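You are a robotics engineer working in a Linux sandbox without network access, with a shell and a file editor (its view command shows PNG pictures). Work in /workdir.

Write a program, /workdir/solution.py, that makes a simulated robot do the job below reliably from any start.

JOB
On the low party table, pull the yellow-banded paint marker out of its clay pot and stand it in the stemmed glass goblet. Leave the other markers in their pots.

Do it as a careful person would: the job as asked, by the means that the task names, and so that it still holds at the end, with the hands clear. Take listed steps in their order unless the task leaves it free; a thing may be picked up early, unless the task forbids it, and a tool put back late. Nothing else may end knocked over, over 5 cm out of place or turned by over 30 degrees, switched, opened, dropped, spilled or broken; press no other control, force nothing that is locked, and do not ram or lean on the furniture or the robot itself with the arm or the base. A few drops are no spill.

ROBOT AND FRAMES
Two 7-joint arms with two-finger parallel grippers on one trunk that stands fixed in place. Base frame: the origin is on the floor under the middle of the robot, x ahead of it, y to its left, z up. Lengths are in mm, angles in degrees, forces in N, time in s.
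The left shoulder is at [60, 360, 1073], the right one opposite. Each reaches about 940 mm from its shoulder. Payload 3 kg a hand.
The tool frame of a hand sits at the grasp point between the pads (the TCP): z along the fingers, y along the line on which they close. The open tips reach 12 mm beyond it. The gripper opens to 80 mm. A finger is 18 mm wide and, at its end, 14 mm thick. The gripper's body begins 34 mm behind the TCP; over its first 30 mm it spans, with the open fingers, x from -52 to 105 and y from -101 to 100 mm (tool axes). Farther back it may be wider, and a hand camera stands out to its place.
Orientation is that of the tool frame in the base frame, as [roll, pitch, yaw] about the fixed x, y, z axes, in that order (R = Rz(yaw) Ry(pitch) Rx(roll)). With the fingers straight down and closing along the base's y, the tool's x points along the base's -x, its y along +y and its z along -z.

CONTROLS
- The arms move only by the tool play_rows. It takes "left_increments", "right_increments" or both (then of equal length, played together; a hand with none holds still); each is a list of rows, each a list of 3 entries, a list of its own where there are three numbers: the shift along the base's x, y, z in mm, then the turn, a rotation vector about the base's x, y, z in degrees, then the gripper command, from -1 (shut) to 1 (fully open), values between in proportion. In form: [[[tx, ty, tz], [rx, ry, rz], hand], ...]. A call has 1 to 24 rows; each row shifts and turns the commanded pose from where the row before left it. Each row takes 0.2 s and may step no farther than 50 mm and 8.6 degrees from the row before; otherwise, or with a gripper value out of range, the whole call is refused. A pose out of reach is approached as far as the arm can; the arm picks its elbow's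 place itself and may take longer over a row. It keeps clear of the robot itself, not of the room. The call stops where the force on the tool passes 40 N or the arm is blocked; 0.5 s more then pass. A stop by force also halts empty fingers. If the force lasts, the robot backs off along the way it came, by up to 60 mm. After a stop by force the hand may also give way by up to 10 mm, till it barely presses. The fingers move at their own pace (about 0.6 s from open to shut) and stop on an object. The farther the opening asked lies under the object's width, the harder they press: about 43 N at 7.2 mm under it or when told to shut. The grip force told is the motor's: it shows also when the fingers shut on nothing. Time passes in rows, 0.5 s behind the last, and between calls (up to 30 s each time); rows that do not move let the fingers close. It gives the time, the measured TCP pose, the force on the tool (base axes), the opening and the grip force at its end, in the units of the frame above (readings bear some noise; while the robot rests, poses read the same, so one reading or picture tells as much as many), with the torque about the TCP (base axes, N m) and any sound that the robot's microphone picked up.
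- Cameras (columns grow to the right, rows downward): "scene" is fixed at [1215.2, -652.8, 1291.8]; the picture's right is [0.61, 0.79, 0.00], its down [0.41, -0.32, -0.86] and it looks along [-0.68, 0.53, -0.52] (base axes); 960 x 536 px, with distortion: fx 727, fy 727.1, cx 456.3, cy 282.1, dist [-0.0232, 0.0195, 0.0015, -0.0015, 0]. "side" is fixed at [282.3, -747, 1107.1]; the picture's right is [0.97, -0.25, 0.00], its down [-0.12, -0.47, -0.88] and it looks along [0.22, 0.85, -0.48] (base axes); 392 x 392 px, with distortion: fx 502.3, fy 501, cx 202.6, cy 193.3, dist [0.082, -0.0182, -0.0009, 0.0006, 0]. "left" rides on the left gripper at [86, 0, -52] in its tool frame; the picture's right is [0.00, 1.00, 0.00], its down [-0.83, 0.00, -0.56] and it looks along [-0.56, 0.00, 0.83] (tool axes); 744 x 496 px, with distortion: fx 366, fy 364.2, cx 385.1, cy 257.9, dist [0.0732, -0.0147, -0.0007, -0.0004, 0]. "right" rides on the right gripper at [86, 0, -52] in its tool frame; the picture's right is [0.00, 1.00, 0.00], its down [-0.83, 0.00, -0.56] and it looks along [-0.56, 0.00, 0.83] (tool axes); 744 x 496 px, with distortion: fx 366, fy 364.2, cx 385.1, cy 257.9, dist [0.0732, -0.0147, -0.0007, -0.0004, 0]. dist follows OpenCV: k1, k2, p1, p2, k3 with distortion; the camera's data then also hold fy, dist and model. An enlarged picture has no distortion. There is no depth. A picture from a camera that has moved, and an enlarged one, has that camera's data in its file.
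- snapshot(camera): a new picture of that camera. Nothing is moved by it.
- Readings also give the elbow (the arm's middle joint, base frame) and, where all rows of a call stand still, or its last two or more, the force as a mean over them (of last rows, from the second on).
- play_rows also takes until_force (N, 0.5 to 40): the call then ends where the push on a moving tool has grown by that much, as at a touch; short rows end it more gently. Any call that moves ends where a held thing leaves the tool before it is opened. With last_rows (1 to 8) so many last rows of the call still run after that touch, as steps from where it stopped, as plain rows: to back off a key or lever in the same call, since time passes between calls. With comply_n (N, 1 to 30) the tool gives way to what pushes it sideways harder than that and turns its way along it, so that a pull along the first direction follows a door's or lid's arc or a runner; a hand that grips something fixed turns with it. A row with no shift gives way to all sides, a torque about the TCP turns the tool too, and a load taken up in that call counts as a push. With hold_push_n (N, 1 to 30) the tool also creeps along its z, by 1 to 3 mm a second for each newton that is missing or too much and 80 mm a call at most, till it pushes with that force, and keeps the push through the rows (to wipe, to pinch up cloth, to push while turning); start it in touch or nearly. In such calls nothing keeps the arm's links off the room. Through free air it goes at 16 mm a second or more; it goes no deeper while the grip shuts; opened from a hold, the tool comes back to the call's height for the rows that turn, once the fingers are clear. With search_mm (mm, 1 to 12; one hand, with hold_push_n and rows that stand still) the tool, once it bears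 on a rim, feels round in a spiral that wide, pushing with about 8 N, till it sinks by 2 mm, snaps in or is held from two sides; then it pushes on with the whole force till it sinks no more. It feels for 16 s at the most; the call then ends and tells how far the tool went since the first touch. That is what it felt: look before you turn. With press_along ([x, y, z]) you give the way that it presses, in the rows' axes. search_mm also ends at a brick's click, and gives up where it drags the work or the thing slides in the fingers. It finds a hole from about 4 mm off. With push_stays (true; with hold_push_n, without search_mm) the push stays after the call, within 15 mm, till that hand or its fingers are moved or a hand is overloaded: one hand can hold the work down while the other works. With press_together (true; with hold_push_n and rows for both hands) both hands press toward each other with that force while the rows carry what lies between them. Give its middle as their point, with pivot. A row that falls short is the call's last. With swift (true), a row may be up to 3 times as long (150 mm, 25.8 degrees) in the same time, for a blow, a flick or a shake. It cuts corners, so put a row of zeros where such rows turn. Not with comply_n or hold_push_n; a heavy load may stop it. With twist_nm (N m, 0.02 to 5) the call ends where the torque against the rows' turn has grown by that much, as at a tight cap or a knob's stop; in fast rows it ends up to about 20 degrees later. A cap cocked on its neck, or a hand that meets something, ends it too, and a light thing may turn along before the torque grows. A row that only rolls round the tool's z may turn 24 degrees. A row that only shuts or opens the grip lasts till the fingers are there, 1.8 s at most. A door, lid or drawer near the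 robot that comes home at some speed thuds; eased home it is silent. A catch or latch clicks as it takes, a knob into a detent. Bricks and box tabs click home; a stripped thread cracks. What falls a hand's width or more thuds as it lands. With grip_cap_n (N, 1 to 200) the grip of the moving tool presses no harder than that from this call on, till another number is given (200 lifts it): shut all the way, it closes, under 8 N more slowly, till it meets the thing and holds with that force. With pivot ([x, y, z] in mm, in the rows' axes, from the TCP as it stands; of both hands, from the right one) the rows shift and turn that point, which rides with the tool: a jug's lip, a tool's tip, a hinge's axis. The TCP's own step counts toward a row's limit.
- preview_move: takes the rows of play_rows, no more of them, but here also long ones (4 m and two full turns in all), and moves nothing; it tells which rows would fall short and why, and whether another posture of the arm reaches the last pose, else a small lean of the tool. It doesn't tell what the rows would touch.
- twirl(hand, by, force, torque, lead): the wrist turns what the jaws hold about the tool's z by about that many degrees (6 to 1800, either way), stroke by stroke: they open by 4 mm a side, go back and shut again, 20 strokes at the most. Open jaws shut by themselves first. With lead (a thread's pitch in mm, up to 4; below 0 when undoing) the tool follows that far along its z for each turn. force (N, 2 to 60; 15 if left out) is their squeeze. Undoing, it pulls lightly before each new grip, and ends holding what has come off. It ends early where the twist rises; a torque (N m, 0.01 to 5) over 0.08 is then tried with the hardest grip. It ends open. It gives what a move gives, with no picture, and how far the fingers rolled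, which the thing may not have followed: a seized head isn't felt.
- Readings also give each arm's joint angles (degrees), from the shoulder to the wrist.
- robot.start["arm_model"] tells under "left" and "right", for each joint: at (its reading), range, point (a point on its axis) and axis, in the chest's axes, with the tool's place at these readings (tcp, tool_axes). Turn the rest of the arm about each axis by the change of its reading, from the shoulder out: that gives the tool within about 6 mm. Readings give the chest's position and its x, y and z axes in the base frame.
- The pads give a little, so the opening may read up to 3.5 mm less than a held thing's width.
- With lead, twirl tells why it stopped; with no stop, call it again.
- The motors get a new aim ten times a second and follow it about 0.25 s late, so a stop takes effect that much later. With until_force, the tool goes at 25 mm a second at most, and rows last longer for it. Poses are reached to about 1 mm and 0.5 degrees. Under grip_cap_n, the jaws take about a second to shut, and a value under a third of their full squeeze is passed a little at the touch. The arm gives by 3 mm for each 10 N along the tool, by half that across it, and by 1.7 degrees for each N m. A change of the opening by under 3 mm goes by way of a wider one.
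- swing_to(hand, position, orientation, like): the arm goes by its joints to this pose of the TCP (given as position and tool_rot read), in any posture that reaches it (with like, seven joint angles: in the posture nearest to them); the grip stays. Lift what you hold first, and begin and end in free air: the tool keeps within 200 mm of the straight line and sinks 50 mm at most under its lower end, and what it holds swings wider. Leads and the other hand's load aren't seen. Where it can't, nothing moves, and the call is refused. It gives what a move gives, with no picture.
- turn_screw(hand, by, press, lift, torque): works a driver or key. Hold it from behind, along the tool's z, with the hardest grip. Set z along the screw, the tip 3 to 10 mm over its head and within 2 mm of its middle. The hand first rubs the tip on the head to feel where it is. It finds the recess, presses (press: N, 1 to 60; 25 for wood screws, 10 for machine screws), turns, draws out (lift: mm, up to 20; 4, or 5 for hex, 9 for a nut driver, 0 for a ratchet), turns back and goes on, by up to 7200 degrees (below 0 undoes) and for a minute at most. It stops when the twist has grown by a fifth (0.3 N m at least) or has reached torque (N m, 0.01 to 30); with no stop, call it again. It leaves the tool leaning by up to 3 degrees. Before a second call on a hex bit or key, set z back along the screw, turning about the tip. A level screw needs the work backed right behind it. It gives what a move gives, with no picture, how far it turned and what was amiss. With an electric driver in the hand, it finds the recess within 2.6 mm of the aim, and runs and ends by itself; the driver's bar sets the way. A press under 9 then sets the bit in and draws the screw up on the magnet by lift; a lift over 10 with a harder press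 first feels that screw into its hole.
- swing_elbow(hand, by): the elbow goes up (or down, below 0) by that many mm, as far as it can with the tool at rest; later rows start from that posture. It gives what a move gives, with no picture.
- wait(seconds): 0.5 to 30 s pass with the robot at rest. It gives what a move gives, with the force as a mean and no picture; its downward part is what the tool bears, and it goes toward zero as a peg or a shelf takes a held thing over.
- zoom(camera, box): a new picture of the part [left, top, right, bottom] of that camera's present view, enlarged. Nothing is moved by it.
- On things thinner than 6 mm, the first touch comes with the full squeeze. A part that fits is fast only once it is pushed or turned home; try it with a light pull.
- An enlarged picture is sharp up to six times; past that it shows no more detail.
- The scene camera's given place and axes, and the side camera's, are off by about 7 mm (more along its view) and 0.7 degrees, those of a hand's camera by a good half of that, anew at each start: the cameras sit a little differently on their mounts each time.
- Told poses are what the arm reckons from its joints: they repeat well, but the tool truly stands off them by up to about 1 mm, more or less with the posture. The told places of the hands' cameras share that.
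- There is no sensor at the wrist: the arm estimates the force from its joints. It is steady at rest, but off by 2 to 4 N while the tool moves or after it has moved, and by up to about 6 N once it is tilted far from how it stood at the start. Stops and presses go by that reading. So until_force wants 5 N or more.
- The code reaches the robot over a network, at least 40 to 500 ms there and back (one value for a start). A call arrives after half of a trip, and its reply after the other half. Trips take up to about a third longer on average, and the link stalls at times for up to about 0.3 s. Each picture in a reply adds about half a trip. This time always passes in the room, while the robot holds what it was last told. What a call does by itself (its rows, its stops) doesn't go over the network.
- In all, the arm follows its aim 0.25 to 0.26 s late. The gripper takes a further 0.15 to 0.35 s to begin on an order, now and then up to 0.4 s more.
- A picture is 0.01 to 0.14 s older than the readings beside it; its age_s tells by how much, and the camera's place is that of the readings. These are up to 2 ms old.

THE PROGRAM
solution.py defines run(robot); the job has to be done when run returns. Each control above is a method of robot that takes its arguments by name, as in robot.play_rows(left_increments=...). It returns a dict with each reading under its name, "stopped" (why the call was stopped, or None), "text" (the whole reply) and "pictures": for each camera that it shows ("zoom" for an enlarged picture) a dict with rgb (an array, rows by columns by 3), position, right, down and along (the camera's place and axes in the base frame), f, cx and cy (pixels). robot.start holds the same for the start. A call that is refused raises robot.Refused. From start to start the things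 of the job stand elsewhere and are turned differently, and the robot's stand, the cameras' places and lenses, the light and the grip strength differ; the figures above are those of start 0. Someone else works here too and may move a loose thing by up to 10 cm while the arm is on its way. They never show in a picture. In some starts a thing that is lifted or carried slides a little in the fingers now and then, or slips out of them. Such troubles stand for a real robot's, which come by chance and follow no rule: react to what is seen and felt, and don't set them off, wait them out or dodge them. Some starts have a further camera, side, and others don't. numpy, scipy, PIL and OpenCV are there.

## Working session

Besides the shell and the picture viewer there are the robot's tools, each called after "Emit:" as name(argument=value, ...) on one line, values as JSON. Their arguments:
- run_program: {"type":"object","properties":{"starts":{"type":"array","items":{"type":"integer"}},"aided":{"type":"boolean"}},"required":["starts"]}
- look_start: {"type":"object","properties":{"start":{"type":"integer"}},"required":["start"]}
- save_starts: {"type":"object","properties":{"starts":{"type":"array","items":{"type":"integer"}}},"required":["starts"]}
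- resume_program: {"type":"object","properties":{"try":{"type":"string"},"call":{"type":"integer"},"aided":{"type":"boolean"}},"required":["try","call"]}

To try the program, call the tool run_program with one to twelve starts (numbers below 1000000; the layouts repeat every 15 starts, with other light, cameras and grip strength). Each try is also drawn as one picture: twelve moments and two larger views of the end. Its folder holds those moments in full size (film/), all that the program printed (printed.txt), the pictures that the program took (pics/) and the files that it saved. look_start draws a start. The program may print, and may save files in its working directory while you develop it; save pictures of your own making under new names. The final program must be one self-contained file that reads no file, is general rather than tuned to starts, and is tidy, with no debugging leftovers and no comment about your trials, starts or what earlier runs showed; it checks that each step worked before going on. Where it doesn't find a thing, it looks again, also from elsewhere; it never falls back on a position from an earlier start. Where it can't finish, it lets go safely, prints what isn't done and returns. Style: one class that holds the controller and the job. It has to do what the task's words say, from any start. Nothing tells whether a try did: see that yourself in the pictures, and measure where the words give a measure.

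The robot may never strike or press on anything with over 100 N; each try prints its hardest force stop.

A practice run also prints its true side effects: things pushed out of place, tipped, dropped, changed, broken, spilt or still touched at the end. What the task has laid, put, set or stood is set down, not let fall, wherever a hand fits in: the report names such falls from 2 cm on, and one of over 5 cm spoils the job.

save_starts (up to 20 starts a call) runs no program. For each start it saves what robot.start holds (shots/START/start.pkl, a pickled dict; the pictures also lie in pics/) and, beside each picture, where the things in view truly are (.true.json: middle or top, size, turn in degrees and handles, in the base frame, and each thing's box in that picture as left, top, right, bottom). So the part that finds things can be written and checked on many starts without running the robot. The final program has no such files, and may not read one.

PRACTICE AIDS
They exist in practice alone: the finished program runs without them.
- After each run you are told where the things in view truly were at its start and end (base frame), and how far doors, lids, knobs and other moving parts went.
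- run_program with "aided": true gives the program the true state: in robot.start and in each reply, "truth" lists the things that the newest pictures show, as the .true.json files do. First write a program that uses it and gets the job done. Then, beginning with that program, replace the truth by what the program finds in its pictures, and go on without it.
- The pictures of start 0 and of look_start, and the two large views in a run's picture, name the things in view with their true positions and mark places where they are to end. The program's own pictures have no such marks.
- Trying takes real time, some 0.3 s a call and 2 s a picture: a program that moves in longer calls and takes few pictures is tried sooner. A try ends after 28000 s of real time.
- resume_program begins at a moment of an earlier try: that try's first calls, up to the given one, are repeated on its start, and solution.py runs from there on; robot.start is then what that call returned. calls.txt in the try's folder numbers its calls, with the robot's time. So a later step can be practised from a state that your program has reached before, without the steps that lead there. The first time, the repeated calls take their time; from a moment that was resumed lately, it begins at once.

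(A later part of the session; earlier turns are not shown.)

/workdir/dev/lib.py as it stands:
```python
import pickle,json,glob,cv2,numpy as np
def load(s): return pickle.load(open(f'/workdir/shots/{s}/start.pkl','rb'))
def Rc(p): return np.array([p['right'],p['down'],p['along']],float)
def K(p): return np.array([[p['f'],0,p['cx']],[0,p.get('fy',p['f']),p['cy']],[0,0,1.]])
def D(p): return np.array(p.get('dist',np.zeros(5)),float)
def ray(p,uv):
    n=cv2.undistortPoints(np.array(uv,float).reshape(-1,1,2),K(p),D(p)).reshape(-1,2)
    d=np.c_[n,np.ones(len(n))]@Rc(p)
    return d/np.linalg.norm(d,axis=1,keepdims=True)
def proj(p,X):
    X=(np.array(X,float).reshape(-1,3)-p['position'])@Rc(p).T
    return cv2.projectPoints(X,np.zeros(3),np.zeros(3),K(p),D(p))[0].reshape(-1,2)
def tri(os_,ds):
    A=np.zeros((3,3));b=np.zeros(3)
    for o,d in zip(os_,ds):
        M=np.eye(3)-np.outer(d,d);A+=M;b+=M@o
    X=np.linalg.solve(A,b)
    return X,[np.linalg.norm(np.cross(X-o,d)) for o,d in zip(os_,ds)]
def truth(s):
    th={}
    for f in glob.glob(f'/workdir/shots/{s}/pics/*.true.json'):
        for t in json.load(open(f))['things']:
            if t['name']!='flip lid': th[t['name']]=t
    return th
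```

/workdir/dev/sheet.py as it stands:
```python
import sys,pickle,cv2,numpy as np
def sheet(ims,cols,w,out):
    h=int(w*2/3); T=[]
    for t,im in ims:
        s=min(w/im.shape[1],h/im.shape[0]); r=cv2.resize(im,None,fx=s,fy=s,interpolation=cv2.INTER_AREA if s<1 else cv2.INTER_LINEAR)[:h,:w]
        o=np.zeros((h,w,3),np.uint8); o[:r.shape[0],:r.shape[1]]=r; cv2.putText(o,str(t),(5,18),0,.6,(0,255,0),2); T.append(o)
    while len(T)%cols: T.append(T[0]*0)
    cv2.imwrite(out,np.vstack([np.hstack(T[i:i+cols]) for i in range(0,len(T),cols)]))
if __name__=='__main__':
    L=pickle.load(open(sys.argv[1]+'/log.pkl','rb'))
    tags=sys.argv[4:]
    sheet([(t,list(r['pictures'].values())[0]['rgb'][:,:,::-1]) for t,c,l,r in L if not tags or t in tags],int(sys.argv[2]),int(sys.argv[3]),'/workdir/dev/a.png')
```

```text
truly, parts that move: flip lid turns from 0 (shut) to 150 (open) degrees: -0 at the start, -0 to -0 on the way, -0 at the end; flip lid turns from 0 (shut) to 150 (open) degrees: -0 at the start, -0 to -0 on the way, -0 at the end; flip lid turns from 0 (shut) to 150 (open) degrees: -0 at the start, -0 to -0 on the way, -0 at the end; flip lid turns from 0 (shut) to 150 (open) degrees: -0 at the start, -0 to -0 on the way, -0 at the end; flip lid turns from 0 (shut) to 150 (open) degrees: -0 at the start, -0 to -0 on the way, -0 at the end; flip lid turns from 0 (shut) to 150 (open) degrees: -0 at the start, -0 to -0 on the way, -0 at the end; flip lid turns from 0 (shut) to 150 (open) degrees: -0 at the start, -0 to -0 on the way, -0 at the end; flip lid turns from 0 (shut) to 150 (open) degrees: -0 at the start, -0 to -0 on the way, -0 at the end
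gap 11.8 45.5 [0.7, 1.1, -0.7]
lifted 20.6 yellow-bande [492.0, -86.0, 672.0] 14 [604.0, 740.0] gap 11.8
over 23.3 yellow-bande [603.0, 85.0, 679.0] 7 [611.0, 748.0] gap 11.8
over2 24.4 yellow-bande [602.0, 84.0, 668.0] 8 [600.0, 737.0] gap 11.8
in 26.5 yellow-bande [603.0, 85.0, 559.0] 8 [490.0, 627.0] gap 11.8
right to [604.9  91.2 577.7] err [-0.4 -0.4  8.6] stopped in row 11 (right hand): the force on the tool changed by as much as was asked; the commanded pose now lies on the row's line, as far along as the tool got 29.5 11.6 [0.0, 0.7, -0.8]
down 29.5 yellow-bande [602.0, 84.0, 532.0] 8 [464.0, 601.0] gap 11.6
open 31.3 yellow-bande [608.0, 93.0, 531.0] 16 [463.0, 599.0] gap 23.6

start 4: the program ran to its end; ended at 43 s after 31 calls; force stops 0; side effects: none; picture: runs/005_start4/film.png
truly, at the start (base frame, mm): yellow-banded paint marker middle [461.0, -115.0, 474.0], turned 89.0 degrees; glass goblet middle [591.0, -6.0, 490.0], turned -94.0 degrees; flip lid middle [473.0, 207.0, 548.0], turned to -0.0 degrees (shut 0.0, open 150.0); flip lid middle [490.0, 239.0, 548.0], turned to -0.0 degrees (shut 0.0, open 150.0); flip lid middle [437.0, 211.0, 548.0], turned to -0.0 degrees (shut 0.0, open 150.0); flip lid middle [525.0, 253.0, 548.0], turned to -0.0 degrees (shut 0.0, open 150.0); flip lid middle [429.0, 247.0, 548.0], turned to -0.0 degrees (shut 0.0, open 150.0); flip lid middle [457.0, 268.0, 548.0], turned to -0.0 degrees (shut 0.0, open 150.0); flip lid middle [400.0, 205.0, 548.0], turned to -0.0 degrees (shut 0.0, open 150.0); teal-banded paint marker middle [461.0, -192.0, 474.0], turned 91.0 degrees; blue-banded paint marker middle [487.0, -191.0, 474.0], turned 88.0 degrees; red-banded paint marker middle [442.0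, -181.0, 474.0], turned 91.0 degrees; flip lid middle [524.0, 291.0, 548.0], turned to -0.0 degrees (shut 0.0, open 150.0); flip lid middle [483.0, 294.0, 548.0], turned to -0.0 degrees (shut 0.0, open 150.0); orange-banded paint marker middle [504.0, -177.0, 475.0], turned 89.0 degrees; flip lid middle [386.0, 236.0, 548.0], turned to -0.0 degrees (shut 0.0, open 150.0)
truly, at the end (base frame, mm): yellow-banded paint marker middle [599.0, 12.0, 531.0], turned 38.0 degrees; glass goblet middle [591.0, -6.0, 490.0], turned -94.0 degrees; flameless candle middle [478.0, 60.0, 473.0], turned -120.0 degrees; flip lid middle [473.0, 207.0, 548.0], turned to -0.0 degrees (shut 0.0, open 150.0); purple-banded paint marker middle [505.0, -129.0, 474.0], turned 91.0 degrees; carnation posy middle [407.0, 593.0, 603.0], turned 90.0 degrees; flip lid middle [490.0, 239.0, 548.0], turned to -0.0 degrees (shut 0.0, open 150.0); flip lid middle [525.0, 253.0, 548.0], turned to -0.0 degrees (shut 0.0, open 150.0); flip lid middle [437.0, 211.0, 548.0], turned to -0.0 degrees (shut 0.0, open 150.0); glass bud vase middle [386.0, -49.0, 526.0], turned 90.0 degrees; orange-banded paint marker middle [504.0, -177.0, 475.0], turned 89.0 degrees; flip lid middle [400.0, 205.0, 548.0], turned to -0.0 degrees (shut 0.0, open 150.0); paint bottle middle [473.0, 208.0, 497.0], turned 47.0 degrees; flip lid middle [524.0, 291.0, 548.0], turned to -0.0 degrees (shut 0.0, open 150.0); flip lid middle [429.0, 247.0, 548.0], turned to -0.0 degrees (shut 0.0, open 150.0); blue-banded paint marker middle [487.0, -191.0, 474.0], turned 88.0 degrees
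truly, parts that move: flip lid turns from 0 (shut) to 150 (open) degrees: -0 at the start, -0 to -0 on the way, -0 at the end; flip lid turns from 0 (shut) to 150 (open) degrees: -0 at the start, -0 to -0 on the way, -0 at the end; flip lid turns from 0 (shut) to 150 (open) degrees: -0 at the start, -0 to -0 on the way, -0 at the end; flip lid turns from 0 (shut) to 150 (open) degrees: -0 at the start, -0 to -0 on the way, -0 at the end; flip lid turns from 0 (shut) to 150 (open) degrees: -0 at the start, -0 to -0 on the way, -0 at the end; flip lid turns from 0 (shut) to 150 (open) degrees: -0 at the start, -0 to -0 on the way, -0 at the end; flip lid turns from 0 (shut) to 150 (open) degrees: -0 at the start, -0 to -0 on the way, -0 at the end; flip lid turns from 0 (shut) to 150 (open) degrees: -0 at the start, -0 to -0 on the way, -0 at the end
gap 12.1 23.7 [-0.2, -0.9, 1.7]
lifted 23.5 yellow-bande [491.0, -136.0, 671.0] 14 [603.0, 739.0] gap 12.1
over 26.5 yellow-bande [595.0, 4.0, 677.0] 7 [609.0, 746.0] gap 12.1
over2 28.3 yellow-bande [594.0, 4.0, 667.0] 8 [599.0, 736.0] gap 12.1
in 31.1 yellow-bande [595.0, 4.0, 557.0] 8 [489.0, 626.0] gap 12.1
right to [596.9  10.2 577.7] err [-0.2  0.3  9.6] stopped in row 10 (right hand): the force on the tool changed by as much as was asked; the commanded pose now lies on the row's line, as far along as the tool got 34.9 12.1 [-0.7, 0.2, 1.4]
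down 34.9 yellow-bande [595.0, 4.0, 532.0] 8 [464.0, 601.0] gap 12.1
open 37.4 yellow-bande [599.0, 12.0, 531.0] 15 [463.0, 599.0] gap 24.0

start 5: the program ran to its end; ended at 40 s after 31 calls; force stops 0; side effects: none; picture: runs/005_start5/film.png
truly, at the start (base frame, mm): yellow-banded paint marker middle [461.0, -65.0, 474.0], turned 89.0 degrees; glass goblet middle [608.0, 50.0, 490.0], turned -8.0 degrees; flip lid middle [525.0, 303.0, 548.0], turned to -0.0 degrees (shut 0.0, open 150.0); flip lid middle [551.0, 369.0, 548.0], turned to -0.0 degrees (shut 0.0, open 150.0); flip lid middle [524.0, 341.0, 548.0], turned to -0.0 degrees (shut 0.0, open 150.0); flip lid middle [490.0, 289.0, 548.0], turned to -0.0 degrees (shut 0.0, open 150.0); flip lid middle [510.0, 380.0, 548.0], turned to -0.0 degrees (shut 0.0, open 150.0); flip lid middle [540.0, 408.0, 548.0], turned to -0.0 degrees (shut 0.0, open 150.0); flip lid middle [483.0, 344.0, 548.0], turned to -0.0 degrees (shut 0.0, open 150.0); flip lid middle [473.0, 257.0, 548.0], turned to -0.0 degrees (shut 0.0, open 150.0); flip lid middle [457.0, 318.0, 548.0], turned to -0.0 degrees (shut 0.0, open 150.0); flip lid middle [500.0, 417.0, 548.0], turned to -0.0 degrees (shut 0.0, open 150.0); flip lid middle [474.0, 392.0, 548.0], turned to -0.0 degrees (shut 0.0, open 150.0); flip lid middle [437.0, 261.0, 548.0], turned to -0.0 degrees (shut 0.0, open 150.0); flip lid middle [428.0, 297.0, 548.0], turned to -0.0 degrees (shut 0.0, open 150.0); flip lid middle [442.0, 363.0, 548.0], turned to -0.0 degrees (shut 0.0, open 150.0)
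truly, at the end (base frame, mm): yellow-banded paint marker middle [619.0, 66.0, 531.0], turned 36.0 degrees; glass goblet middle [609.0, 50.0, 490.0], turned -6.0 degrees; flameless candle middle [478.0, 110.0, 473.0], turned -120.0 degrees; flip lid middle [473.0, 257.0, 548.0], turned to -0.0 degrees (shut 0.0, open 150.0); flip lid middle [525.0, 303.0, 548.0], turned to -0.0 degrees (shut 0.0, open 150.0); flip lid middle [490.0, 289.0, 548.0], turned to -0.0 degrees (shut 0.0, open 150.0); purple-banded paint marker middle [505.0, -79.0, 474.0], turned 91.0 degrees; flip lid middle [437.0, 261.0, 548.0], turned to -0.0 degrees (shut 0.0, open 150.0); glass bud vase middle [386.0, 1.0, 526.0], turned 90.0 degrees; paint bottle middle [473.0, 258.0, 497.0], turned 47.0 degrees; flip lid middle [400.0, 255.0, 548.0], turned to -0.0 degrees (shut 0.0, open 150.0); orange-banded paint marker middle [504.0, -127.0, 475.0], turned 89.0 degrees; flip lid middle [524.0, 341.0, 548.0], turned to -0.0 degrees (shut 0.0, open 150.0); carnation posy middle [407.0, 643.0, 603.0], turned 90.0 degrees; paint bottle middle [525.0, 303.0, 497.0], turned 47.0 degrees; flip lid middle [428.0, 297.0, 548.0], turned to -0.0 degrees (shut 0.0, open 150.0)
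truly, parts that move: flip lid turns from 0 (shut) to 150 (open) degrees: -0 at the start, -0 to -0 on the way, -0 at the end; flip lid turns from 0 (shut) to 150 (open) degrees: -0 at the start, -0 to -0 on the way, -0 at the end; flip lid turns from 0 (shut) to 150 (open) degrees: -0 at the start, -0 to -0 on the way, -0 at the end; flip lid turns from 0 (shut) to 150 (open) degrees: -0 at the start, -0 to -0 on the way, -0 at the end; flip lid turns from 0 (shut) to 150 (open) degrees: -0 at the start, -0 to -0 on the way, -0 at the end; flip lid turns from 0 (shut) to 150 (open) degrees: -0 at the start, -0 to -0 on the way, -0 at the end; flip lid turns from 0 (shut) to 150 (open) degrees: -0 at the start, -0 to -0 on the way, -0 at the end; flip lid turns from 0 (shut) to 150 (open) degrees: -0 at the start, -0 to -0 on the way, -0 at the end
gap 11.8 42.7 [-1.8, -1.2, 0.5]
lifted 22.1 yellow-bande [492.0, -86.0, 671.0] 14 [603.0, 739.0] gap 11.8
over 25.1 yellow-bande [611.0, 59.0, 678.0] 8 [610.0, 747.0] gap 11.8
over2 26.7 yellow-bande [611.0, 59.0, 667.0] 8 [599.0, 736.0] gap 11.8
in 29.4 yellow-bande [611.0, 59.0, 559.0] 8 [490.0, 627.0] gap 11.8
right to [613.9  66.2 577.7] err [0.7 0.5 9.1] stopped in row 12 (right hand): the force on the tool changed by as much as was asked; the commanded pose now lies on the row's line, as far along as the tool got 33.1 11.8 [0.0, -0.3, 0.9]
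down 33.1 yellow-bande [612.0, 59.0, 532.0] 8 [464.0, 601.0] gap 11.8
open 35.4 yellow-bande [619.0, 66.0, 531.0] 16 [463.0, 599.0] gap 23.6

start 6: the program ran to its end; ended at 30 s after 31 calls; force stops 0; side effects: none; picture: runs/005_start6/film.png
truly, at the start (base frame, mm): yellow-banded paint marker middle [461.0, -65.0, 474.0], turned 89.0 degrees; glass goblet middle [590.0, 56.0, 490.0], turned -155.0 degrees; flip lid middle [473.0, 257.0, 548.0], turned to -0.0 degrees (shut 0.0, open 150.0); flip lid middle [525.0, 303.0, 548.0], turned to -0.0 degrees (shut 0.0, open 150.0); flip lid middle [490.0, 289.0, 548.0], turned to -0.0 degrees (shut 0.0, open 150.0); flip lid middle [437.0, 261.0, 548.0], turned to -0.0 degrees (shut 0.0, open 150.0); flip lid middle [524.0, 341.0, 548.0], turned to -0.0 degrees (shut 0.0, open 150.0); flip lid middle [457.0, 318.0, 548.0], turned to -0.0 degrees (shut 0.0, open 150.0); flip lid middle [428.0, 297.0, 548.0], turned to -0.0 degrees (shut 0.0, open 150.0); flip lid middle [400.0, 255.0, 548.0], turned to -0.0 degrees (shut 0.0, open 150.0); flip lid middle [483.0, 344.0, 548.0], turned to -0.0 degrees (shut 0.0, open 150.0); flip lid middle [551.0, 369.0, 548.0], turned to -0.0 degrees (shut 0.0, open 150.0); flip lid middle [510.0, 380.0, 548.0], turned to -0.0 degrees (shut 0.0, open 150.0); flip lid middle [386.0, 286.0, 548.0], turned to -0.0 degrees (shut 0.0, open 150.0); flip lid middle [398.0, 318.0, 548.0], turned to -0.0 degrees (shut 0.0, open 150.0); flip lid middle [442.0, 363.0, 548.0], turned to -0.0 degrees (shut 0.0, open 150.0)
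truly, at the end (base frame, mm): yellow-banded paint marker middle [598.0, 73.0, 531.0], turned 36.0 degrees; glass goblet middle [590.0, 56.0, 490.0], turned -154.0 degrees; flameless candle middle [478.0, 110.0, 473.0], turned -120.0 degrees; flip lid middle [473.0, 257.0, 548.0], turned to -0.0 degrees (shut 0.0, open 150.0); flip lid middle [525.0, 303.0, 548.0], turned to -0.0 degrees (shut 0.0, open 150.0); flip lid middle [490.0, 289.0, 548.0], turned to -0.0 degrees (shut 0.0, open 150.0); flip lid middle [437.0, 261.0, 548.0], turned to -0.0 degrees (shut 0.0, open 150.0); purple-banded paint marker middle [505.0, -79.0, 474.0], turned 91.0 degrees; glass bud vase middle [386.0, 1.0, 526.0], turned 90.0 degrees; flip lid middle [400.0, 255.0, 548.0], turned to -0.0 degrees (shut 0.0, open 150.0); paint bottle middle [473.0, 258.0, 497.0], turned 47.0 degrees; flip lid middle [524.0, 341.0, 548.0], turned to -0.0 degrees (shut 0.0, open 150.0); flip lid middle [428.0, 297.0, 548.0], turned to -0.0 degrees (shut 0.0, open 150.0); flip lid middle [457.0, 318.0, 548.0], turned to -0.0 degrees (shut 0.0, open 150.0); paint bottle middle [525.0, 303.0, 497.0], turned 47.0 degrees; orange-banded paint marker middle [504.0, -127.0, 475.0], turned 89.0 degrees
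truly, parts that move: flip lid turns from 0 (shut) to 150 (open) degrees: -0 at the start, -0 to -0 on the way, -0 at the end; flip lid turns from 0 (shut) to 150 (open) degrees: -0 at the start, -0 to -0 on the way, -0 at the end; flip lid turns from 0 (shut) to 150 (open) degrees: -0 at the start, -0 to -0 on the way, -0 at the end; flip lid turns from 0 (shut) to 150 (open) degrees: -0 at the start, -0 to -0 on the way, -0 at the end; flip lid turns from 0 (shut) to 150 (open) degrees: -0 at the start, -0 to -0 on the way, -0 at the end; flip lid turns from 0 (shut) to 150 (open) degrees: -0 at the start, -0 to -0 on the way, -0 at the end; flip lid turns from 0 (shut) to 150 (open) degrees: -0 at the start, -0 to -0 on the way, -0 at the end; flip lid turns from 0 (shut) to 150 (open) degrees: -0 at the start, -0 to -0 on the way, -0 at the end
gap 12.0 19.8 [0.2, 1.9, 0.9]
lifted 17.0 yellow-bande [491.0, -86.0, 671.0] 14 [603.0, 739.0] gap 12.0
over 19.3 yellow-bande [593.0, 66.0, 679.0] 8 [611.0, 748.0] gap 12.0
over2 20.2 yellow-bande [593.0, 66.0, 669.0] 8 [600.0, 737.0] gap 12.0
in 22.1 yellow-bande [593.0, 65.0, 559.0] 8 [490.0, 627.0] gap 12.0
right to [595.9  72.2 577.7] err [0.6 0.1 8. ] stopped in row 11 (right hand): the force on the tool changed by as much as was asked; the commanded pose now lies on the row's line, as far along as the tool got 25.1 12.0 [-0.1, 0.7, 1.1]
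down 25.1 yellow-bande [593.0, 65.0, 532.0] 8 [464.0, 601.0] gap 12.0
open 26.7 yellow-bande [598.0, 74.0, 531.0] 16 [463.0, 599.0] gap 24.1

start 7: the program ran to its end; ended at 32 s after 31 calls; force stops 0; side effects: none; picture: runs/005_start7/film.png
truly, at the start (base frame, mm): yellow-banded paint marker middle [511.0, -14.0, 474.0], turned 89.0 degrees; glass goblet middle [641.0, 117.0, 490.0], turned -96.0 degrees; flip lid middle [523.0, 307.0, 548.0], turned to -0.0 degrees (shut 0.0, open 150.0); flip lid middle [487.0, 311.0, 548.0], turned to -0.0 degrees (shut 0.0, open 150.0); flip lid middle [450.0, 305.0, 548.0], turned to -0.0 degrees (shut 0.0, open 150.0); flip lid middle [540.0, 339.0, 548.0], turned to -0.0 degrees (shut 0.0, open 150.0); flip lid middle [478.0, 347.0, 548.0], turned to -0.0 degrees (shut 0.0, open 150.0); flip lid middle [436.0, 336.0, 548.0], turned to -0.0 degrees (shut 0.0, open 150.0); flip lid middle [507.0, 368.0, 548.0], turned to -0.0 degrees (shut 0.0, open 150.0); flip lid middle [575.0, 353.0, 548.0], turned to -0.0 degrees (shut 0.0, open 150.0); flip lid middle [402.0, 338.0, 548.0], turned to -0.0 degrees (shut 0.0, open 150.0); flip lid middle [448.0, 368.0, 548.0], turned to -0.0 degrees (shut 0.0, open 150.0); flip lid middle [533.0, 394.0, 548.0], turned to -0.0 degrees (shut 0.0, open 150.0); flip lid middle [574.0, 391.0, 548.0], turned to -0.0 degrees (shut 0.0, open 150.0); flip lid middle [386.0, 367.0, 548.0], turned to -0.0 degrees (shut 0.0, open 150.0); flip lid middle [422.0, 393.0, 548.0], turned to -0.0 degrees (shut 0.0, open 150.0)
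truly, at the end (base frame, mm): yellow-banded paint marker middle [650.0, 134.0, 531.0], turned 38.0 degrees; glass goblet middle [641.0, 117.0, 490.0], turned -96.0 degrees; flip lid middle [523.0, 307.0, 548.0], turned to -0.0 degrees (shut 0.0, open 150.0); flameless candle middle [527.0, 160.0, 473.0], turned -120.0 degrees; flip lid middle [575.0, 353.0, 548.0], turned to -0.0 degrees (shut 0.0, open 150.0); flip lid middle [540.0, 339.0, 548.0], turned to -0.0 degrees (shut 0.0, open 150.0); flip lid middle [487.0, 311.0, 548.0], turned to -0.0 degrees (shut 0.0, open 150.0); flip lid middle [450.0, 305.0, 548.0], turned to -0.0 degrees (shut 0.0, open 150.0); purple-banded paint marker middle [555.0, -29.0, 474.0], turned 91.0 degrees; paint bottle middle [523.0, 308.0, 497.0], turned 47.0 degrees; glass bud vase middle [436.0, 51.0, 526.0], turned 90.0 degrees; flip lid middle [574.0, 391.0, 548.0], turned to -0.0 degrees (shut 0.0, open 150.0); flip lid middle [478.0, 347.0, 548.0], turned to -0.0 degrees (shut 0.0, open 150.0); flip lid middle [507.0, 368.0, 548.0], turned to -0.0 degrees (shut 0.0, open 150.0); paint bottle middle [575.0, 353.0, 497.0], turned 47.0 degrees; paint bottle middle [539.0, 340.0, 497.0], turned 64.0 degrees
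truly, parts that move: flip lid turns from 0 (shut) to 150 (open) degrees: -0 at the start, -0 to -0 on the way, -0 at the end; flip lid turns from 0 (shut) to 150 (open) degrees: -0 at the start, -0 to -0 on the way, -0 at the end; flip lid turns from 0 (shut) to 150 (open) degrees: -0 at the start, -0 to -0 on the way, -0 at the end; flip lid turns from 0 (shut) to 150 (open) degrees: -0 at the start, -0 to -0 on the way, -0 at the end; flip lid turns from 0 (shut) to 150 (open) degrees: -0 at the start, -0 to -0 on the way, -0 at the end; flip lid turns from 0 (shut) to 150 (open) degrees: -0 at the start, -0 to -0 on the way, -0 at the end; flip lid turns from 0 (shut) to 150 (open) degrees: -0 at the start, -0 to -0 on the way, -0 at the end; flip lid turns from 0 (shut) to 150 (open) degrees: -0 at the start, -0 to -0 on the way, -0 at the end
gap 11.8 42.4 [0.6, -1.9, 0.0]
lifted 18.1 yellow-bande [542.0, -37.0, 672.0] 14 [604.0, 740.0] gap 11.8
over 20.8 yellow-bande [644.0, 126.0, 678.0] 8 [610.0, 747.0] gap 11.8
over2 21.8 yellow-bande [644.0, 125.0, 668.0] 8 [600.0, 737.0] gap 11.8
in 23.7 yellow-bande [644.0, 126.0, 557.0] 8 [489.0, 626.0] gap 11.8
right to [646.9 133.2 577.7] err [-0.3  0.3  8.9] stopped in row 11 (right hand): the force on the tool changed by as much as was asked; the commanded pose now lies on the row's line, as far along as the tool got 26.6 11.8 [0.1, 0.1, 0.0]
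down 26.6 yellow-bande [644.0, 126.0, 532.0] 8 [464.0, 601.0] gap 11.8
open 28.0 yellow-bande [650.0, 134.0, 531.0] 16 [463.0, 598.0] gap 23.8

start 8: the program ran to its end; ended at 29 s after 31 calls; force stops 0; side effects: none; picture: runs/005_start8/film.png
truly, at the start (base frame, mm): yellow-banded paint marker middle [461.0, -65.0, 474.0], turned 89.0 degrees; glass goblet middle [583.0, 114.0, 490.0], turned 172.0 degrees; flip lid middle [473.0, 257.0, 548.0], turned to -0.0 degrees (shut 0.0, open 150.0); flip lid middle [525.0, 303.0, 548.0], turned to -0.0 degrees (shut 0.0, open 150.0); flip lid middle [490.0, 289.0, 548.0], turned to -0.0 degrees (shut 0.0, open 150.0); flip lid middle [437.0, 261.0, 548.0], turned to -0.0 degrees (shut 0.0, open 150.0); flip lid middle [524.0, 341.0, 548.0], turned to -0.0 degrees (shut 0.0, open 150.0); flip lid middle [457.0, 318.0, 548.0], turned to -0.0 degrees (shut 0.0, open 150.0); flip lid middle [428.0, 297.0, 548.0], turned to -0.0 degrees (shut 0.0, open 150.0); flip lid middle [483.0, 344.0, 548.0], turned to -0.0 degrees (shut 0.0, open 150.0); flip lid middle [400.0, 255.0, 548.0], turned to -0.0 degrees (shut 0.0, open 150.0); flip lid middle [551.0, 369.0, 548.0], turned to -0.0 degrees (shut 0.0, open 150.0); flip lid middle [510.0, 380.0, 548.0], turned to -0.0 degrees (shut 0.0, open 150.0); flip lid middle [386.0, 286.0, 548.0], turned to -0.0 degrees (shut 0.0, open 150.0); flip lid middle [398.0, 318.0, 548.0], turned to -0.0 degrees (shut 0.0, open 150.0); flip lid middle [442.0, 363.0, 548.0], turned to -0.0 degrees (shut 0.0, open 150.0)
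truly, at the end (base frame, mm): yellow-banded paint marker middle [592.0, 130.0, 531.0], turned 36.0 degrees; glass goblet middle [583.0, 114.0, 490.0], turned 172.0 degrees; flip lid middle [473.0, 257.0, 548.0], turned to -0.0 degrees (shut 0.0, open 150.0); flip lid middle [525.0, 303.0, 548.0], turned to -0.0 degrees (shut 0.0, open 150.0); flip lid middle [490.0, 289.0, 548.0], turned to -0.0 degrees (shut 0.0, open 150.0); flip lid middle [437.0, 261.0, 548.0], turned to -0.0 degrees (shut 0.0, open 150.0); flameless candle middle [478.0, 110.0, 473.0], turned -120.0 degrees; flip lid middle [524.0, 341.0, 548.0], turned to -0.0 degrees (shut 0.0, open 150.0); flip lid middle [400.0, 255.0, 548.0], turned to -0.0 degrees (shut 0.0, open 150.0); paint bottle middle [473.0, 258.0, 497.0], turned 47.0 degrees; flip lid middle [457.0, 318.0, 548.0], turned to -0.0 degrees (shut 0.0, open 150.0); flip lid middle [428.0, 297.0, 548.0], turned to -0.0 degrees (shut 0.0, open 150.0); flip lid middle [483.0, 344.0, 548.0], turned to -0.0 degrees (shut 0.0, open 150.0); paint bottle middle [525.0, 303.0, 497.0], turned 47.0 degrees; paint bottle middle [489.0, 290.0, 497.0], turned 64.0 degrees; flip lid middle [551.0, 369.0, 548.0], turned to -0.0 degrees (shut 0.0, open 150.0)
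truly, parts that move: flip lid turns from 0 (shut) to 150 (open) degrees: -0 at the start, -0 to -0 on the way, -0 at the end; flip lid turns from 0 (shut) to 150 (open) degrees: -0 at the start, -0 to -0 on the way, -0 at the end; flip lid turns from 0 (shut) to 150 (open) degrees: -0 at the start, -0 to -0 on the way, -0 at the end; flip lid turns from 0 (shut) to 150 (open) degrees: -0 at the start, -0 to -0 on the way, -0 at the end; flip lid turns from 0 (shut) to 150 (open) degrees: -0 at the start, -0 to -0 on the way, -0 at the end; flip lid turns from 0 (shut) to 150 (open) degrees: -0 at the start, -0 to -0 on the way, -0 at the end; flip lid turns from 0 (shut) to 150 (open) degrees: -0 at the start, -0 to -0 on the way, -0 at the end; flip lid turns from 0 (shut) to 150 (open) degrees: -0 at the start, -0 to -0 on the way, -0 at the end
gap 12.0 22.9 [-1.0, -0.4, 0.5]
lifted 16.9 yellow-bande [492.0, -87.0, 671.0] 14 [604.0, 739.0] gap 12.0
over 19.6 yellow-bande [587.0, 124.0, 678.0] 8 [609.0, 746.0] gap 11.9
over2 20.5 yellow-bande [586.0, 123.0, 667.0] 8 [599.0, 736.0] gap 11.9
in 22.4 yellow-bande [587.0, 123.0, 559.0] 8 [490.0, 627.0] gap 11.9
right to [588.9 130.2 577.7] err [-0.3  0.1  9.5] stopped in row 11 (right hand): the force on the tool changed by as much as was asked; the commanded pose now lies on the row's line, as far along as the tool got 25.3 11.9 [-0.6, -0.5, 1.4]
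down 25.3 yellow-bande [586.0, 123.0, 532.0] 8 [464.0, 601.0] gap 11.9
open 26.6 yellow-bande [592.0, 130.0, 531.0] 16 [463.0, 598.0] gap 23.9

start 9: the program ran to its end; ended at 31 s after 31 calls; force stops 0; side effects: none; picture: runs/005_start9/film.png
truly, at the start (base frame, mm): yellow-banded paint marker middle [511.0, -114.0, 474.0], turned 89.0 degrees; glass goblet middle [643.0, 4.0, 490.0], turned 131.0 degrees; flip lid middle [523.0, 207.0, 548.0], turned to -0.0 degrees (shut 0.0, open 150.0); flip lid middle [575.0, 253.0, 548.0], turned to -0.0 degrees (shut 0.0, open 150.0); flip lid middle [540.0, 239.0, 548.0], turned to -0.0 degrees (shut 0.0, open 150.0); flip lid middle [487.0, 211.0, 548.0], turned to -0.0 degrees (shut 0.0, open 150.0); flip lid middle [574.0, 291.0, 548.0], turned to -0.0 degrees (shut 0.0, open 150.0); flip lid middle [507.0, 268.0, 548.0], turned to -0.0 degrees (shut 0.0, open 150.0); flip lid middle [479.0, 247.0, 548.0], turned to -0.0 degrees (shut 0.0, open 150.0); flip lid middle [450.0, 205.0, 548.0], turned to -0.0 degrees (shut 0.0, open 150.0); flip lid middle [533.0, 294.0, 548.0], turned to -0.0 degrees (shut 0.0, open 150.0); flip lid middle [601.0, 319.0, 548.0], turned to -0.0 degrees (shut 0.0, open 150.0); flip lid middle [560.0, 330.0, 548.0], turned to -0.0 degrees (shut 0.0, open 150.0); flip lid middle [436.0, 236.0, 548.0], turned to -0.0 degrees (shut 0.0, open 150.0); flip lid middle [448.0, 268.0, 548.0], turned to -0.0 degrees (shut 0.0, open 150.0); flip lid middle [492.0, 313.0, 548.0], turned to -0.0 degrees (shut 0.0, open 150.0)
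truly, at the end (base frame, mm): yellow-banded paint marker middle [653.0, 21.0, 531.0], turned 28.0 degrees; glass goblet middle [643.0, 5.0, 490.0], turned 131.0 degrees; flameless candle middle [528.0, 60.0, 473.0], turned -120.0 degrees; flip lid middle [523.0, 207.0, 548.0], turned to -0.0 degrees (shut 0.0, open 150.0); carnation posy middle [457.0, 593.0, 603.0], turned 90.0 degrees; flip lid middle [575.0, 253.0, 548.0], turned to -0.0 degrees (shut 0.0, open 150.0); flip lid middle [540.0, 239.0, 548.0], turned to -0.0 degrees (shut 0.0, open 150.0); flip lid middle [487.0, 211.0, 548.0], turned to -0.0 degrees (shut 0.0, open 150.0); purple-banded paint marker middle [555.0, -129.0, 474.0], turned 91.0 degrees; glass bud vase middle [436.0, -49.0, 526.0], turned 90.0 degrees; flip lid middle [450.0, 205.0, 548.0], turned to -0.0 degrees (shut 0.0, open 150.0); paint bottle middle [523.0, 208.0, 497.0], turned 47.0 degrees; flip lid middle [574.0, 291.0, 548.0], turned to -0.0 degrees (shut 0.0, open 150.0); flip lid middle [479.0, 247.0, 548.0], turned to -0.0 degrees (shut 0.0, open 150.0); orange-banded paint marker middle [554.0, -177.0, 475.0], turned 89.0 degrees; flip lid middle [507.0, 268.0, 548.0], turned to -0.0 degrees (shut 0.0, open 150.0)
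truly, parts that move: flip lid turns from 0 (shut) to 150 (open) degrees: -0 at the start, -0 to -0 on the way, -0 at the end; flip lid turns from 0 (shut) to 150 (open) degrees: -0 at the start, -0 to -0 on the way, -0 at the end; flip lid turns from 0 (shut) to 150 (open) degrees: -0 at the start, -0 to -0 on the way, -0 at the end; flip lid turns from 0 (shut) to 150 (open) degrees: -0 at the start, -0 to -0 on the way, -0 at the end; flip lid turns from 0 (shut) to 150 (open) degrees: -0 at the start, -0 to -0 on the way, -0 at the end; flip lid turns from 0 (shut) to 150 (open) degrees: -0 at the start, -0 to -0 on the way, -0 at the end; flip lid turns from 0 (shut) to 150 (open) degrees: -0 at the start, -0 to -0 on the way, -0 at the end; flip lid turns from 0 (shut) to 150 (open) degrees: -0 at the start, -0 to -0 on the way, -0 at the end
gap 11.8 21.8 [0.3, -1.4, -1.0]
lifted 17.7 yellow-bande [542.0, -137.0, 672.0] 14 [604.0, 739.0] gap 11.8
over 20.1 yellow-bande [646.0, 13.0, 679.0] 8 [610.0, 747.0] gap 11.8
over2 21.1 yellow-bande [646.0, 13.0, 668.0] 7 [599.0, 736.0] gap 11.8
in 23.1 yellow-bande [646.0, 13.0, 559.0] 7 [490.0, 627.0] gap 11.8
right to [648.9  20.2 577.7] err [-0.1  0.2  8.6] stopped in row 11 (right hand): the force on the tool changed by as much as was asked; the commanded pose now lies on the row's line, as far along as the tool got 26.2 11.8 [0.4, 0.7, 0.0]
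down 26.2 yellow-bande [646.0, 13.0, 532.0] 7 [464.0, 601.0] gap 11.8
open 28.0 yellow-bande [653.0, 21.0, 531.0] 16 [463.0, 599.0] gap 22.7

start 10: the program ran to its end; ended at 31 s after 31 calls; force stops 0; side effects: none; picture: runs/005_start10/film.png
truly, at the start (base frame, mm): yellow-banded paint marker middle [461.0, -65.0, 474.0], turned 89.0 degrees; glass goblet middle [606.0, 93.0, 490.0], turned -171.0 degrees; flip lid middle [473.0, 257.0, 548.0], turned to -0.0 degrees (shut 0.0, open 150.0); flip lid middle [525.0, 303.0, 548.0], turned to -0.0 degrees (shut 0.0, open 150.0); flip lid middle [490.0, 289.0, 548.0], turned to -0.0 degrees (shut 0.0, open 150.0); flip lid middle [437.0, 261.0, 548.0], turned to -0.0 degrees (shut 0.0, open 150.0); flip lid middle [524.0, 341.0, 548.0], turned to -0.0 degrees (shut 0.0, open 150.0); flip lid middle [457.0, 318.0, 548.0], turned to -0.0 degrees (shut 0.0, open 150.0); flip lid middle [400.0, 255.0, 548.0], turned to -0.0 degrees (shut 0.0, open 150.0); flip lid middle [428.0, 297.0, 548.0], turned to -0.0 degrees (shut 0.0, open 150.0); flip lid middle [483.0, 344.0, 548.0], turned to -0.0 degrees (shut 0.0, open 150.0); flip lid middle [551.0, 369.0, 548.0], turned to -0.0 degrees (shut 0.0, open 150.0); flip lid middle [386.0, 286.0, 548.0], turned to -0.0 degrees (shut 0.0, open 150.0); flip lid middle [510.0, 380.0, 548.0], turned to -0.0 degrees (shut 0.0, open 150.0); flip lid middle [398.0, 318.0, 548.0], turned to -0.0 degrees (shut 0.0, open 150.0); paint bottle middle [473.0, 258.0, 497.0], turned 47.0 degrees
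truly, at the end (base frame, mm): yellow-banded paint marker middle [615.0, 112.0, 531.0], turned 22.0 degrees; glass goblet middle [606.0, 94.0, 490.0], turned -174.0 degrees; flip lid middle [473.0, 257.0, 548.0], turned to -0.0 degrees (shut 0.0, open 150.0); flip lid middle [525.0, 303.0, 548.0], turned to -0.0 degrees (shut 0.0, open 150.0); flip lid middle [490.0, 289.0, 548.0], turned to -0.0 degrees (shut 0.0, open 150.0); flameless candle middle [478.0, 110.0, 473.0], turned -120.0 degrees; flip lid middle [437.0, 261.0, 548.0], turned to -0.0 degrees (shut 0.0, open 150.0); flip lid middle [524.0, 341.0, 548.0], turned to -0.0 degrees (shut 0.0, open 150.0); paint bottle middle [473.0, 258.0, 497.0], turned 47.0 degrees; flip lid middle [400.0, 255.0, 548.0], turned to -0.0 degrees (shut 0.0, open 150.0); flip lid middle [457.0, 318.0, 548.0], turned to -0.0 degrees (shut 0.0, open 150.0); paint bottle middle [525.0, 303.0, 497.0], turned 47.0 degrees; flip lid middle [428.0, 297.0, 548.0], turned to -0.0 degrees (shut 0.0, open 150.0); paint bottle middle [489.0, 290.0, 497.0], turned 64.0 degrees; flip lid middle [551.0, 369.0, 548.0], turned to -0.0 degrees (shut 0.0, open 150.0); flip lid middle [483.0, 344.0, 548.0], turned to -0.0 degrees (shut 0.0, open 150.0)
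truly, parts that move: flip lid turns from 0 (shut) to 150 (open) degrees: -0 at the start, -0 to -0 on the way, -0 at the end; flip lid turns from 0 (shut) to 150 (open) degrees: -0 at the start, -0 to -0 on the way, -0 at the end; flip lid turns from 0 (shut) to 150 (open) degrees: -0 at the start, -0 to -0 on the way, -0 at the end; flip lid turns from 0 (shut) to 150 (open) degrees: -0 at the start, -0 to -0 on the way, -0 at the end; flip lid turns from 0 (shut) to 150 (open) degrees: -0 at the start, -0 to -0 on the way, -0 at the end; flip lid turns from 0 (shut) to 150 (open) degrees: -0 at the start, -0 to -0 on the way, -0 at the end; flip lid turns from 0 (shut) to 150 (open) degrees: -0 at the start, -0 to -0 on the way, -0 at the end; flip lid turns from 0 (shut) to 150 (open) degrees: -0 at the start, -0 to -0 on the way, -0 at the end
gap 11.9 28.0 [2.3, -1.5, -0.6]
lifted 17.9 yellow-bande [492.0, -86.0, 671.0] 14 [603.0, 739.0] gap 11.9
over 20.6 yellow-bande [609.0, 103.0, 678.0] 7 [609.0, 746.0] gap 11.9
over2 21.7 yellow-bande [609.0, 101.0, 667.0] 8 [598.0, 735.0] gap 11.9
in 23.7 yellow-bande [609.0, 103.0, 558.0] 8 [489.0, 626.0] gap 11.9
right to [611.9 109.2 577.7] err [0.9 0.4 9.4] stopped in row 11 (right hand): the force on the tool changed by as much as was asked; the commanded pose now lies on the row's line, as far along as the tool got 26.7 11.9 [0.0, -1.0, 2.1]
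down 26.7 yellow-bande [610.0, 103.0, 532.0] 8 [464.0, 601.0] gap 11.9
open 28.1 yellow-bande [615.0, 112.0, 531.0] 16 [463.0, 599.0] gap 22.6

start 11: the program ran to its end; ended at 31 s after 31 calls; force stops 0; side effects: none; picture: runs/005_start11/film.png
truly, at the start (base frame, mm): yellow-banded paint marker middle [461.0, -65.0, 474.0], turned 89.0 degrees; glass goblet middle [592.0, 70.0, 490.0], turned -38.0 degrees; flip lid middle [473.0, 257.0, 548.0], turned to -0.0 degrees (shut 0.0, open 150.0); flip lid middle [490.0, 289.0, 548.0], turned to -0.0 degrees (shut 0.0, open 150.0); flip lid middle [437.0, 261.0, 548.0], turned to -0.0 degrees (shut 0.0, open 150.0); flip lid middle [525.0, 303.0, 548.0], turned to -0.0 degrees (shut 0.0, open 150.0); flip lid middle [457.0, 318.0, 548.0], turned to -0.0 degrees (shut 0.0, open 150.0); flip lid middle [428.0, 297.0, 548.0], turned to -0.0 degrees (shut 0.0, open 150.0); flip lid middle [400.0, 255.0, 548.0], turned to -0.0 degrees (shut 0.0, open 150.0); flip lid middle [524.0, 341.0, 548.0], turned to -0.0 degrees (shut 0.0, open 150.0); flip lid middle [483.0, 344.0, 548.0], turned to -0.0 degrees (shut 0.0, open 150.0); flip lid middle [386.0, 286.0, 548.0], turned to -0.0 degrees (shut 0.0, open 150.0); flip lid middle [398.0, 318.0, 548.0], turned to -0.0 degrees (shut 0.0, open 150.0); flip lid middle [442.0, 363.0, 548.0], turned to -0.0 degrees (shut 0.0, open 150.0); flip lid middle [551.0, 369.0, 548.0], turned to -0.0 degrees (shut 0.0, open 150.0); flip lid middle [510.0, 380.0, 548.0], turned to -0.0 degrees (shut 0.0, open 150.0)
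truly, at the end (base frame, mm): yellow-banded paint marker middle [603.0, 87.0, 531.0], turned 37.0 degrees; glass goblet middle [593.0, 70.0, 490.0], turned -36.0 degrees; flip lid middle [473.0, 257.0, 548.0], turned to -0.0 degrees (shut 0.0, open 150.0); flameless candle middle [478.0, 110.0, 473.0], turned -120.0 degrees; flip lid middle [525.0, 303.0, 548.0], turned to -0.0 degrees (shut 0.0, open 150.0); flip lid middle [490.0, 289.0, 548.0], turned to -0.0 degrees (shut 0.0, open 150.0); flip lid middle [437.0, 261.0, 548.0], turned to -0.0 degrees (shut 0.0, open 150.0); flip lid middle [400.0, 255.0, 548.0], turned to -0.0 degrees (shut 0.0, open 150.0); paint bottle middle [473.0, 258.0, 497.0], turned 47.0 degrees; purple-banded paint marker middle [505.0, -79.0, 474.0], turned 91.0 degrees; flip lid middle [524.0, 341.0, 548.0], turned to -0.0 degrees (shut 0.0, open 150.0); glass bud vase middle [386.0, 1.0, 526.0], turned 90.0 degrees; flip lid middle [428.0, 297.0, 548.0], turned to -0.0 degrees (shut 0.0, open 150.0); flip lid middle [457.0, 318.0, 548.0], turned to -0.0 degrees (shut 0.0, open 150.0); paint bottle middle [525.0, 303.0, 497.0], turned 47.0 degrees; paint bottle middle [489.0, 290.0, 497.0], turned 64.0 degrees
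truly, parts that move: flip lid turns from 0 (shut) to 150 (open) degrees: -0 at the start, -0 to -0 on the way, -0 at the end; flip lid turns from 0 (shut) to 150 (open) degrees: -0 at the start, -0 to -0 on the way, -0 at the end; flip lid turns from 0 (shut) to 150 (open) degrees: -0 at the start, -0 to -0 on the way, -0 at the end; flip lid turns from 0 (shut) to 150 (open) degrees: -0 at the start, -0 to -0 on the way, -0 at the end; flip lid turns from 0 (shut) to 150 (open) degrees: -0 at the start, -0 to -0 on the way, -0 at the end; flip lid turns from 0 (shut) to 150 (open) degrees: -0 at the start, -0 to -0 on the way, -0 at the end; flip lid turns from 0 (shut) to 150 (open) degrees: -0 at the start, -0 to -0 on the way, -0 at the end; flip lid turns from 0 (shut) to 150 (open) degrees: -0 at the start, -0 to -0 on the way, -0 at the end
gap 11.8 35.5 [0.2, -0.6, -0.5]
lifted 17.8 yellow-bande [492.0, -87.0, 671.0] 14 [603.0, 739.0] gap 11.8
over 20.2 yellow-bande [596.0, 80.0, 680.0] 8 [611.0, 748.0] gap 11.8
over2 21.4 yellow-bande [595.0, 80.0, 667.0] 7 [599.0, 736.0] gap 11.8
in 23.4 yellow-bande [596.0, 80.0, 558.0] 8 [490.0, 627.0] gap 11.8
right to [597.9  86.2 577.7] err [ 0.4 -0.1  8.9] stopped in row 11 (right hand): the force on the tool changed by as much as was asked; the commanded pose now lies on the row's line, as far along as the tool got 26.4 11.8 [0.1, -1.5, -0.1]
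down 26.4 yellow-bande [596.0, 80.0, 532.0] 8 [464.0, 601.0] gap 11.8
open 27.9 yellow-bande [603.0, 87.0, 531.0] 16 [463.0, 599.0] gap 23.7

start 12: the program ran to its end; ended at 38 s after 31 calls; force stops 0; side effects: none; picture: runs/005_start12/film.png
truly, at the start (base frame, mm): yellow-banded paint marker middle [461.0, -115.0, 474.0], turned 89.0 degrees; glass goblet middle [576.0, 41.0, 490.0], turned -179.0 degrees; flip lid middle [525.0, 253.0, 548.0], turned to -0.0 degrees (shut 0.0, open 150.0); flip lid middle [490.0, 239.0, 548.0], turned to -0.0 degrees (shut 0.0, open 150.0); flip lid middle [473.0, 207.0, 548.0], turned to -0.0 degrees (shut 0.0, open 150.0); flip lid middle [524.0, 291.0, 548.0], turned to -0.0 degrees (shut 0.0, open 150.0); flip lid middle [437.0, 211.0, 548.0], turned to -0.0 degrees (shut 0.0, open 150.0); flip lid middle [457.0, 268.0, 548.0], turned to -0.0 degrees (shut 0.0, open 150.0); flip lid middle [483.0, 294.0, 548.0], turned to -0.0 degrees (shut 0.0, open 150.0); flip lid middle [551.0, 319.0, 548.0], turned to -0.0 degrees (shut 0.0, open 150.0); flip lid middle [429.0, 247.0, 548.0], turned to -0.0 degrees (shut 0.0, open 150.0); flip lid middle [510.0, 330.0, 548.0], turned to -0.0 degrees (shut 0.0, open 150.0); flip lid middle [400.0, 205.0, 548.0], turned to -0.0 degrees (shut 0.0, open 150.0); flip lid middle [442.0, 313.0, 548.0], turned to -0.0 degrees (shut 0.0, open 150.0); flip lid middle [540.0, 358.0, 548.0], turned to -0.0 degrees (shut 0.0, open 150.0); flip lid middle [474.0, 342.0, 548.0], turned to -0.0 degrees (shut 0.0, open 150.0)
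truly, at the end (base frame, mm): yellow-banded paint marker middle [585.0, 58.0, 531.0], turned 44.0 degrees; glass goblet middle [576.0, 41.0, 490.0], turned -179.0 degrees; flip lid middle [473.0, 207.0, 548.0], turned to -0.0 degrees (shut 0.0, open 150.0); flip lid middle [525.0, 253.0, 548.0], turned to -0.0 degrees (shut 0.0, open 150.0); flip lid middle [490.0, 239.0, 548.0], turned to -0.0 degrees (shut 0.0, open 150.0); flameless candle middle [478.0, 60.0, 473.0], turned -120.0 degrees; flip lid middle [437.0, 211.0, 548.0], turned to -0.0 degrees (shut 0.0, open 150.0); flip lid middle [400.0, 205.0, 548.0], turned to -0.0 degrees (shut 0.0, open 150.0); paint bottle middle [473.0, 208.0, 497.0], turned 47.0 degrees; flip lid middle [524.0, 291.0, 548.0], turned to -0.0 degrees (shut 0.0, open 150.0); flip lid middle [429.0, 247.0, 548.0], turned to -0.0 degrees (shut 0.0, open 150.0); flip lid middle [457.0, 268.0, 548.0], turned to -0.0 degrees (shut 0.0, open 150.0); carnation posy middle [407.0, 593.0, 603.0], turned 90.0 degrees; paint bottle middle [525.0, 253.0, 497.0], turned 47.0 degrees; paint bottle middle [489.0, 240.0, 497.0], turned 64.0 degrees; flip lid middle [483.0, 294.0, 548.0], turned to -0.0 degrees (shut 0.0, open 150.0)
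truly, parts that move: flip lid turns from 0 (shut) to 150 (open) degrees: -0 at the start, -0 to -0 on the way, -0 at the end; flip lid turns from 0 (shut) to 150 (open) degrees: -0 at the start, -0 to -0 on the way, -0 at the end; flip lid turns from 0 (shut) to 150 (open) degrees: -0 at the start, -0 to -0 on the way, -0 at the end; flip lid turns from 0 (shut) to 150 (open) degrees: -0 at the start, -0 to -0 on the way, -0 at the end; flip lid turns from 0 (shut) to 150 (open) degrees: -0 at the start, -0 to -0 on the way, -0 at the end; flip lid turns from 0 (shut) to 150 (open) degrees: -0 at the start, -0 to -0 on the way, -0 at the end; flip lid turns from 0 (shut) to 150 (open) degrees: -0 at the start, -0 to -0 on the way, -0 at the end; flip lid turns from 0 (shut) to 150 (open) degrees: -0 at the start, -0 to -0 on the way, -0 at the end
gap 11.8 31.7 [2.0, -0.1, 0.7]
lifted 20.4 yellow-bande [491.0, -137.0, 672.0] 14 [604.0, 740.0] gap 11.8
over 24.1 yellow-bande [580.0, 49.0, 677.0] 8 [609.0, 746.0] gap 11.8
over2 26.2 yellow-bande [579.0, 51.0, 668.0] 8 [600.0, 737.0] gap 11.8
in 28.6 yellow-bande [579.0, 49.0, 558.0] 8 [489.0, 626.0] gap 11.8
right to [581.9  57.2 577.7] err [-0.1 -0.1  9.1] stopped in row 11 (right hand): the force on the tool changed by as much as was asked; the commanded pose now lies on the row's line, as far along as the tool got 32.1 11.8 [1.3, 0.1, 1.1]
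down 32.1 yellow-bande [579.0, 49.0, 532.0] 8 [464.0, 601.0] gap 11.8
open 33.8 yellow-bande [585.0, 58.0, 531.0] 17 [463.0, 598.0] gap 23.8
```

```bash
cd /workdir; cp solution.py dev/aided1.py
cd dev; cat > data.py <<'EOF'
from lib import *
def logs(pat='/workdir/runs/00[45]_start*'):
    for d in sorted(glob.glob(pat),key=lambda s:int(s.split('start')[1])):
        L=pickle.load(open(d+'/log.pkl','rb'))
        yield int(d.split('start')[1]),{t:(list(r['pictures'].values())[0],l,{q['name']:q for q in r['truth']}) for t,c,l,r in L}
EOF
python3 - <<'EOF'
from data import *
from sheet import sheet
ims=[]
for s,L in logs():
    p=L['s1'][0]; q=L['lifted'][0]
    print(s,p['rgb'].shape,p['f'],p['cx'],p['cy'],p['dist'][:2],'white',p['rgb'][455:465,120:130].mean((0,1)).round(),'band',q['rgb'][260:275,374:382].mean((0,1)).round())
    if s<12: ims.append((s,p['rgb'][:,:,::-1]))
sheet(ims,4,480,'a.png')
EOF
```

```text
0 (496, 744, 3) 366.0 385.1 257.9 [ 0.0732 -0.0147] white [139. 142. 144.] band [175. 144.  11.]
1 (496, 744, 3) 366.0 385.1 257.9 [ 0.0732 -0.0147] white [184. 195. 204.] band [202. 171.  16.]
2 (496, 744, 3) 366.0 385.1 257.9 [ 0.0732 -0.0147] white [129. 136. 143.] band [191. 161.  14.]
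3 (496, 744, 3) 366.0 385.1 257.9 [ 0.0732 -0.0147] white [170. 180. 189.] band [188. 159.  11.]
4 (496, 744, 3) 366.0 385.1 257.9 [ 0.0732 -0.0147] white [178. 191. 193.] band [190. 161.  16.]
5 (496, 744, 3) 366.0 385.1 257.9 [ 0.0732 -0.0147] white [158. 168. 174.] band [182. 156.  11.]
6 (496, 744, 3) 366.0 385.1 257.9 [ 0.0732 -0.0147] white [101.  93.  85.] band [112. 106.  93.]
7 (496, 744, 3) 366.0 385.1 257.9 [ 0.0732 -0.0147] white [145. 154. 155.] band [155. 132.  13.]
8 (496, 744, 3) 366.0 385.1 257.9 [ 0.0732 -0.0147] white [159. 177. 187.] band [167. 150.  12.]
9 (496, 744, 3) 366.0 385.1 257.9 [ 0.0732 -0.0147] white [175. 175. 174.] band [211. 168.  18.]
10 (496, 744, 3) 366.0 385.1 257.9 [ 0.0732 -0.0147] white [181. 195. 202.] band [163. 140.  12.]
11 (496, 744, 3) 366.0 385.1 257.9 [ 0.0732 -0.0147] white [165. 183. 196.] band [206. 186.  29.]
12 (496, 744, 3) 366.0 385.1 257.9 [ 0.0732 -0.0147] white [159. 166. 172.] band [178. 149.  18.]
```

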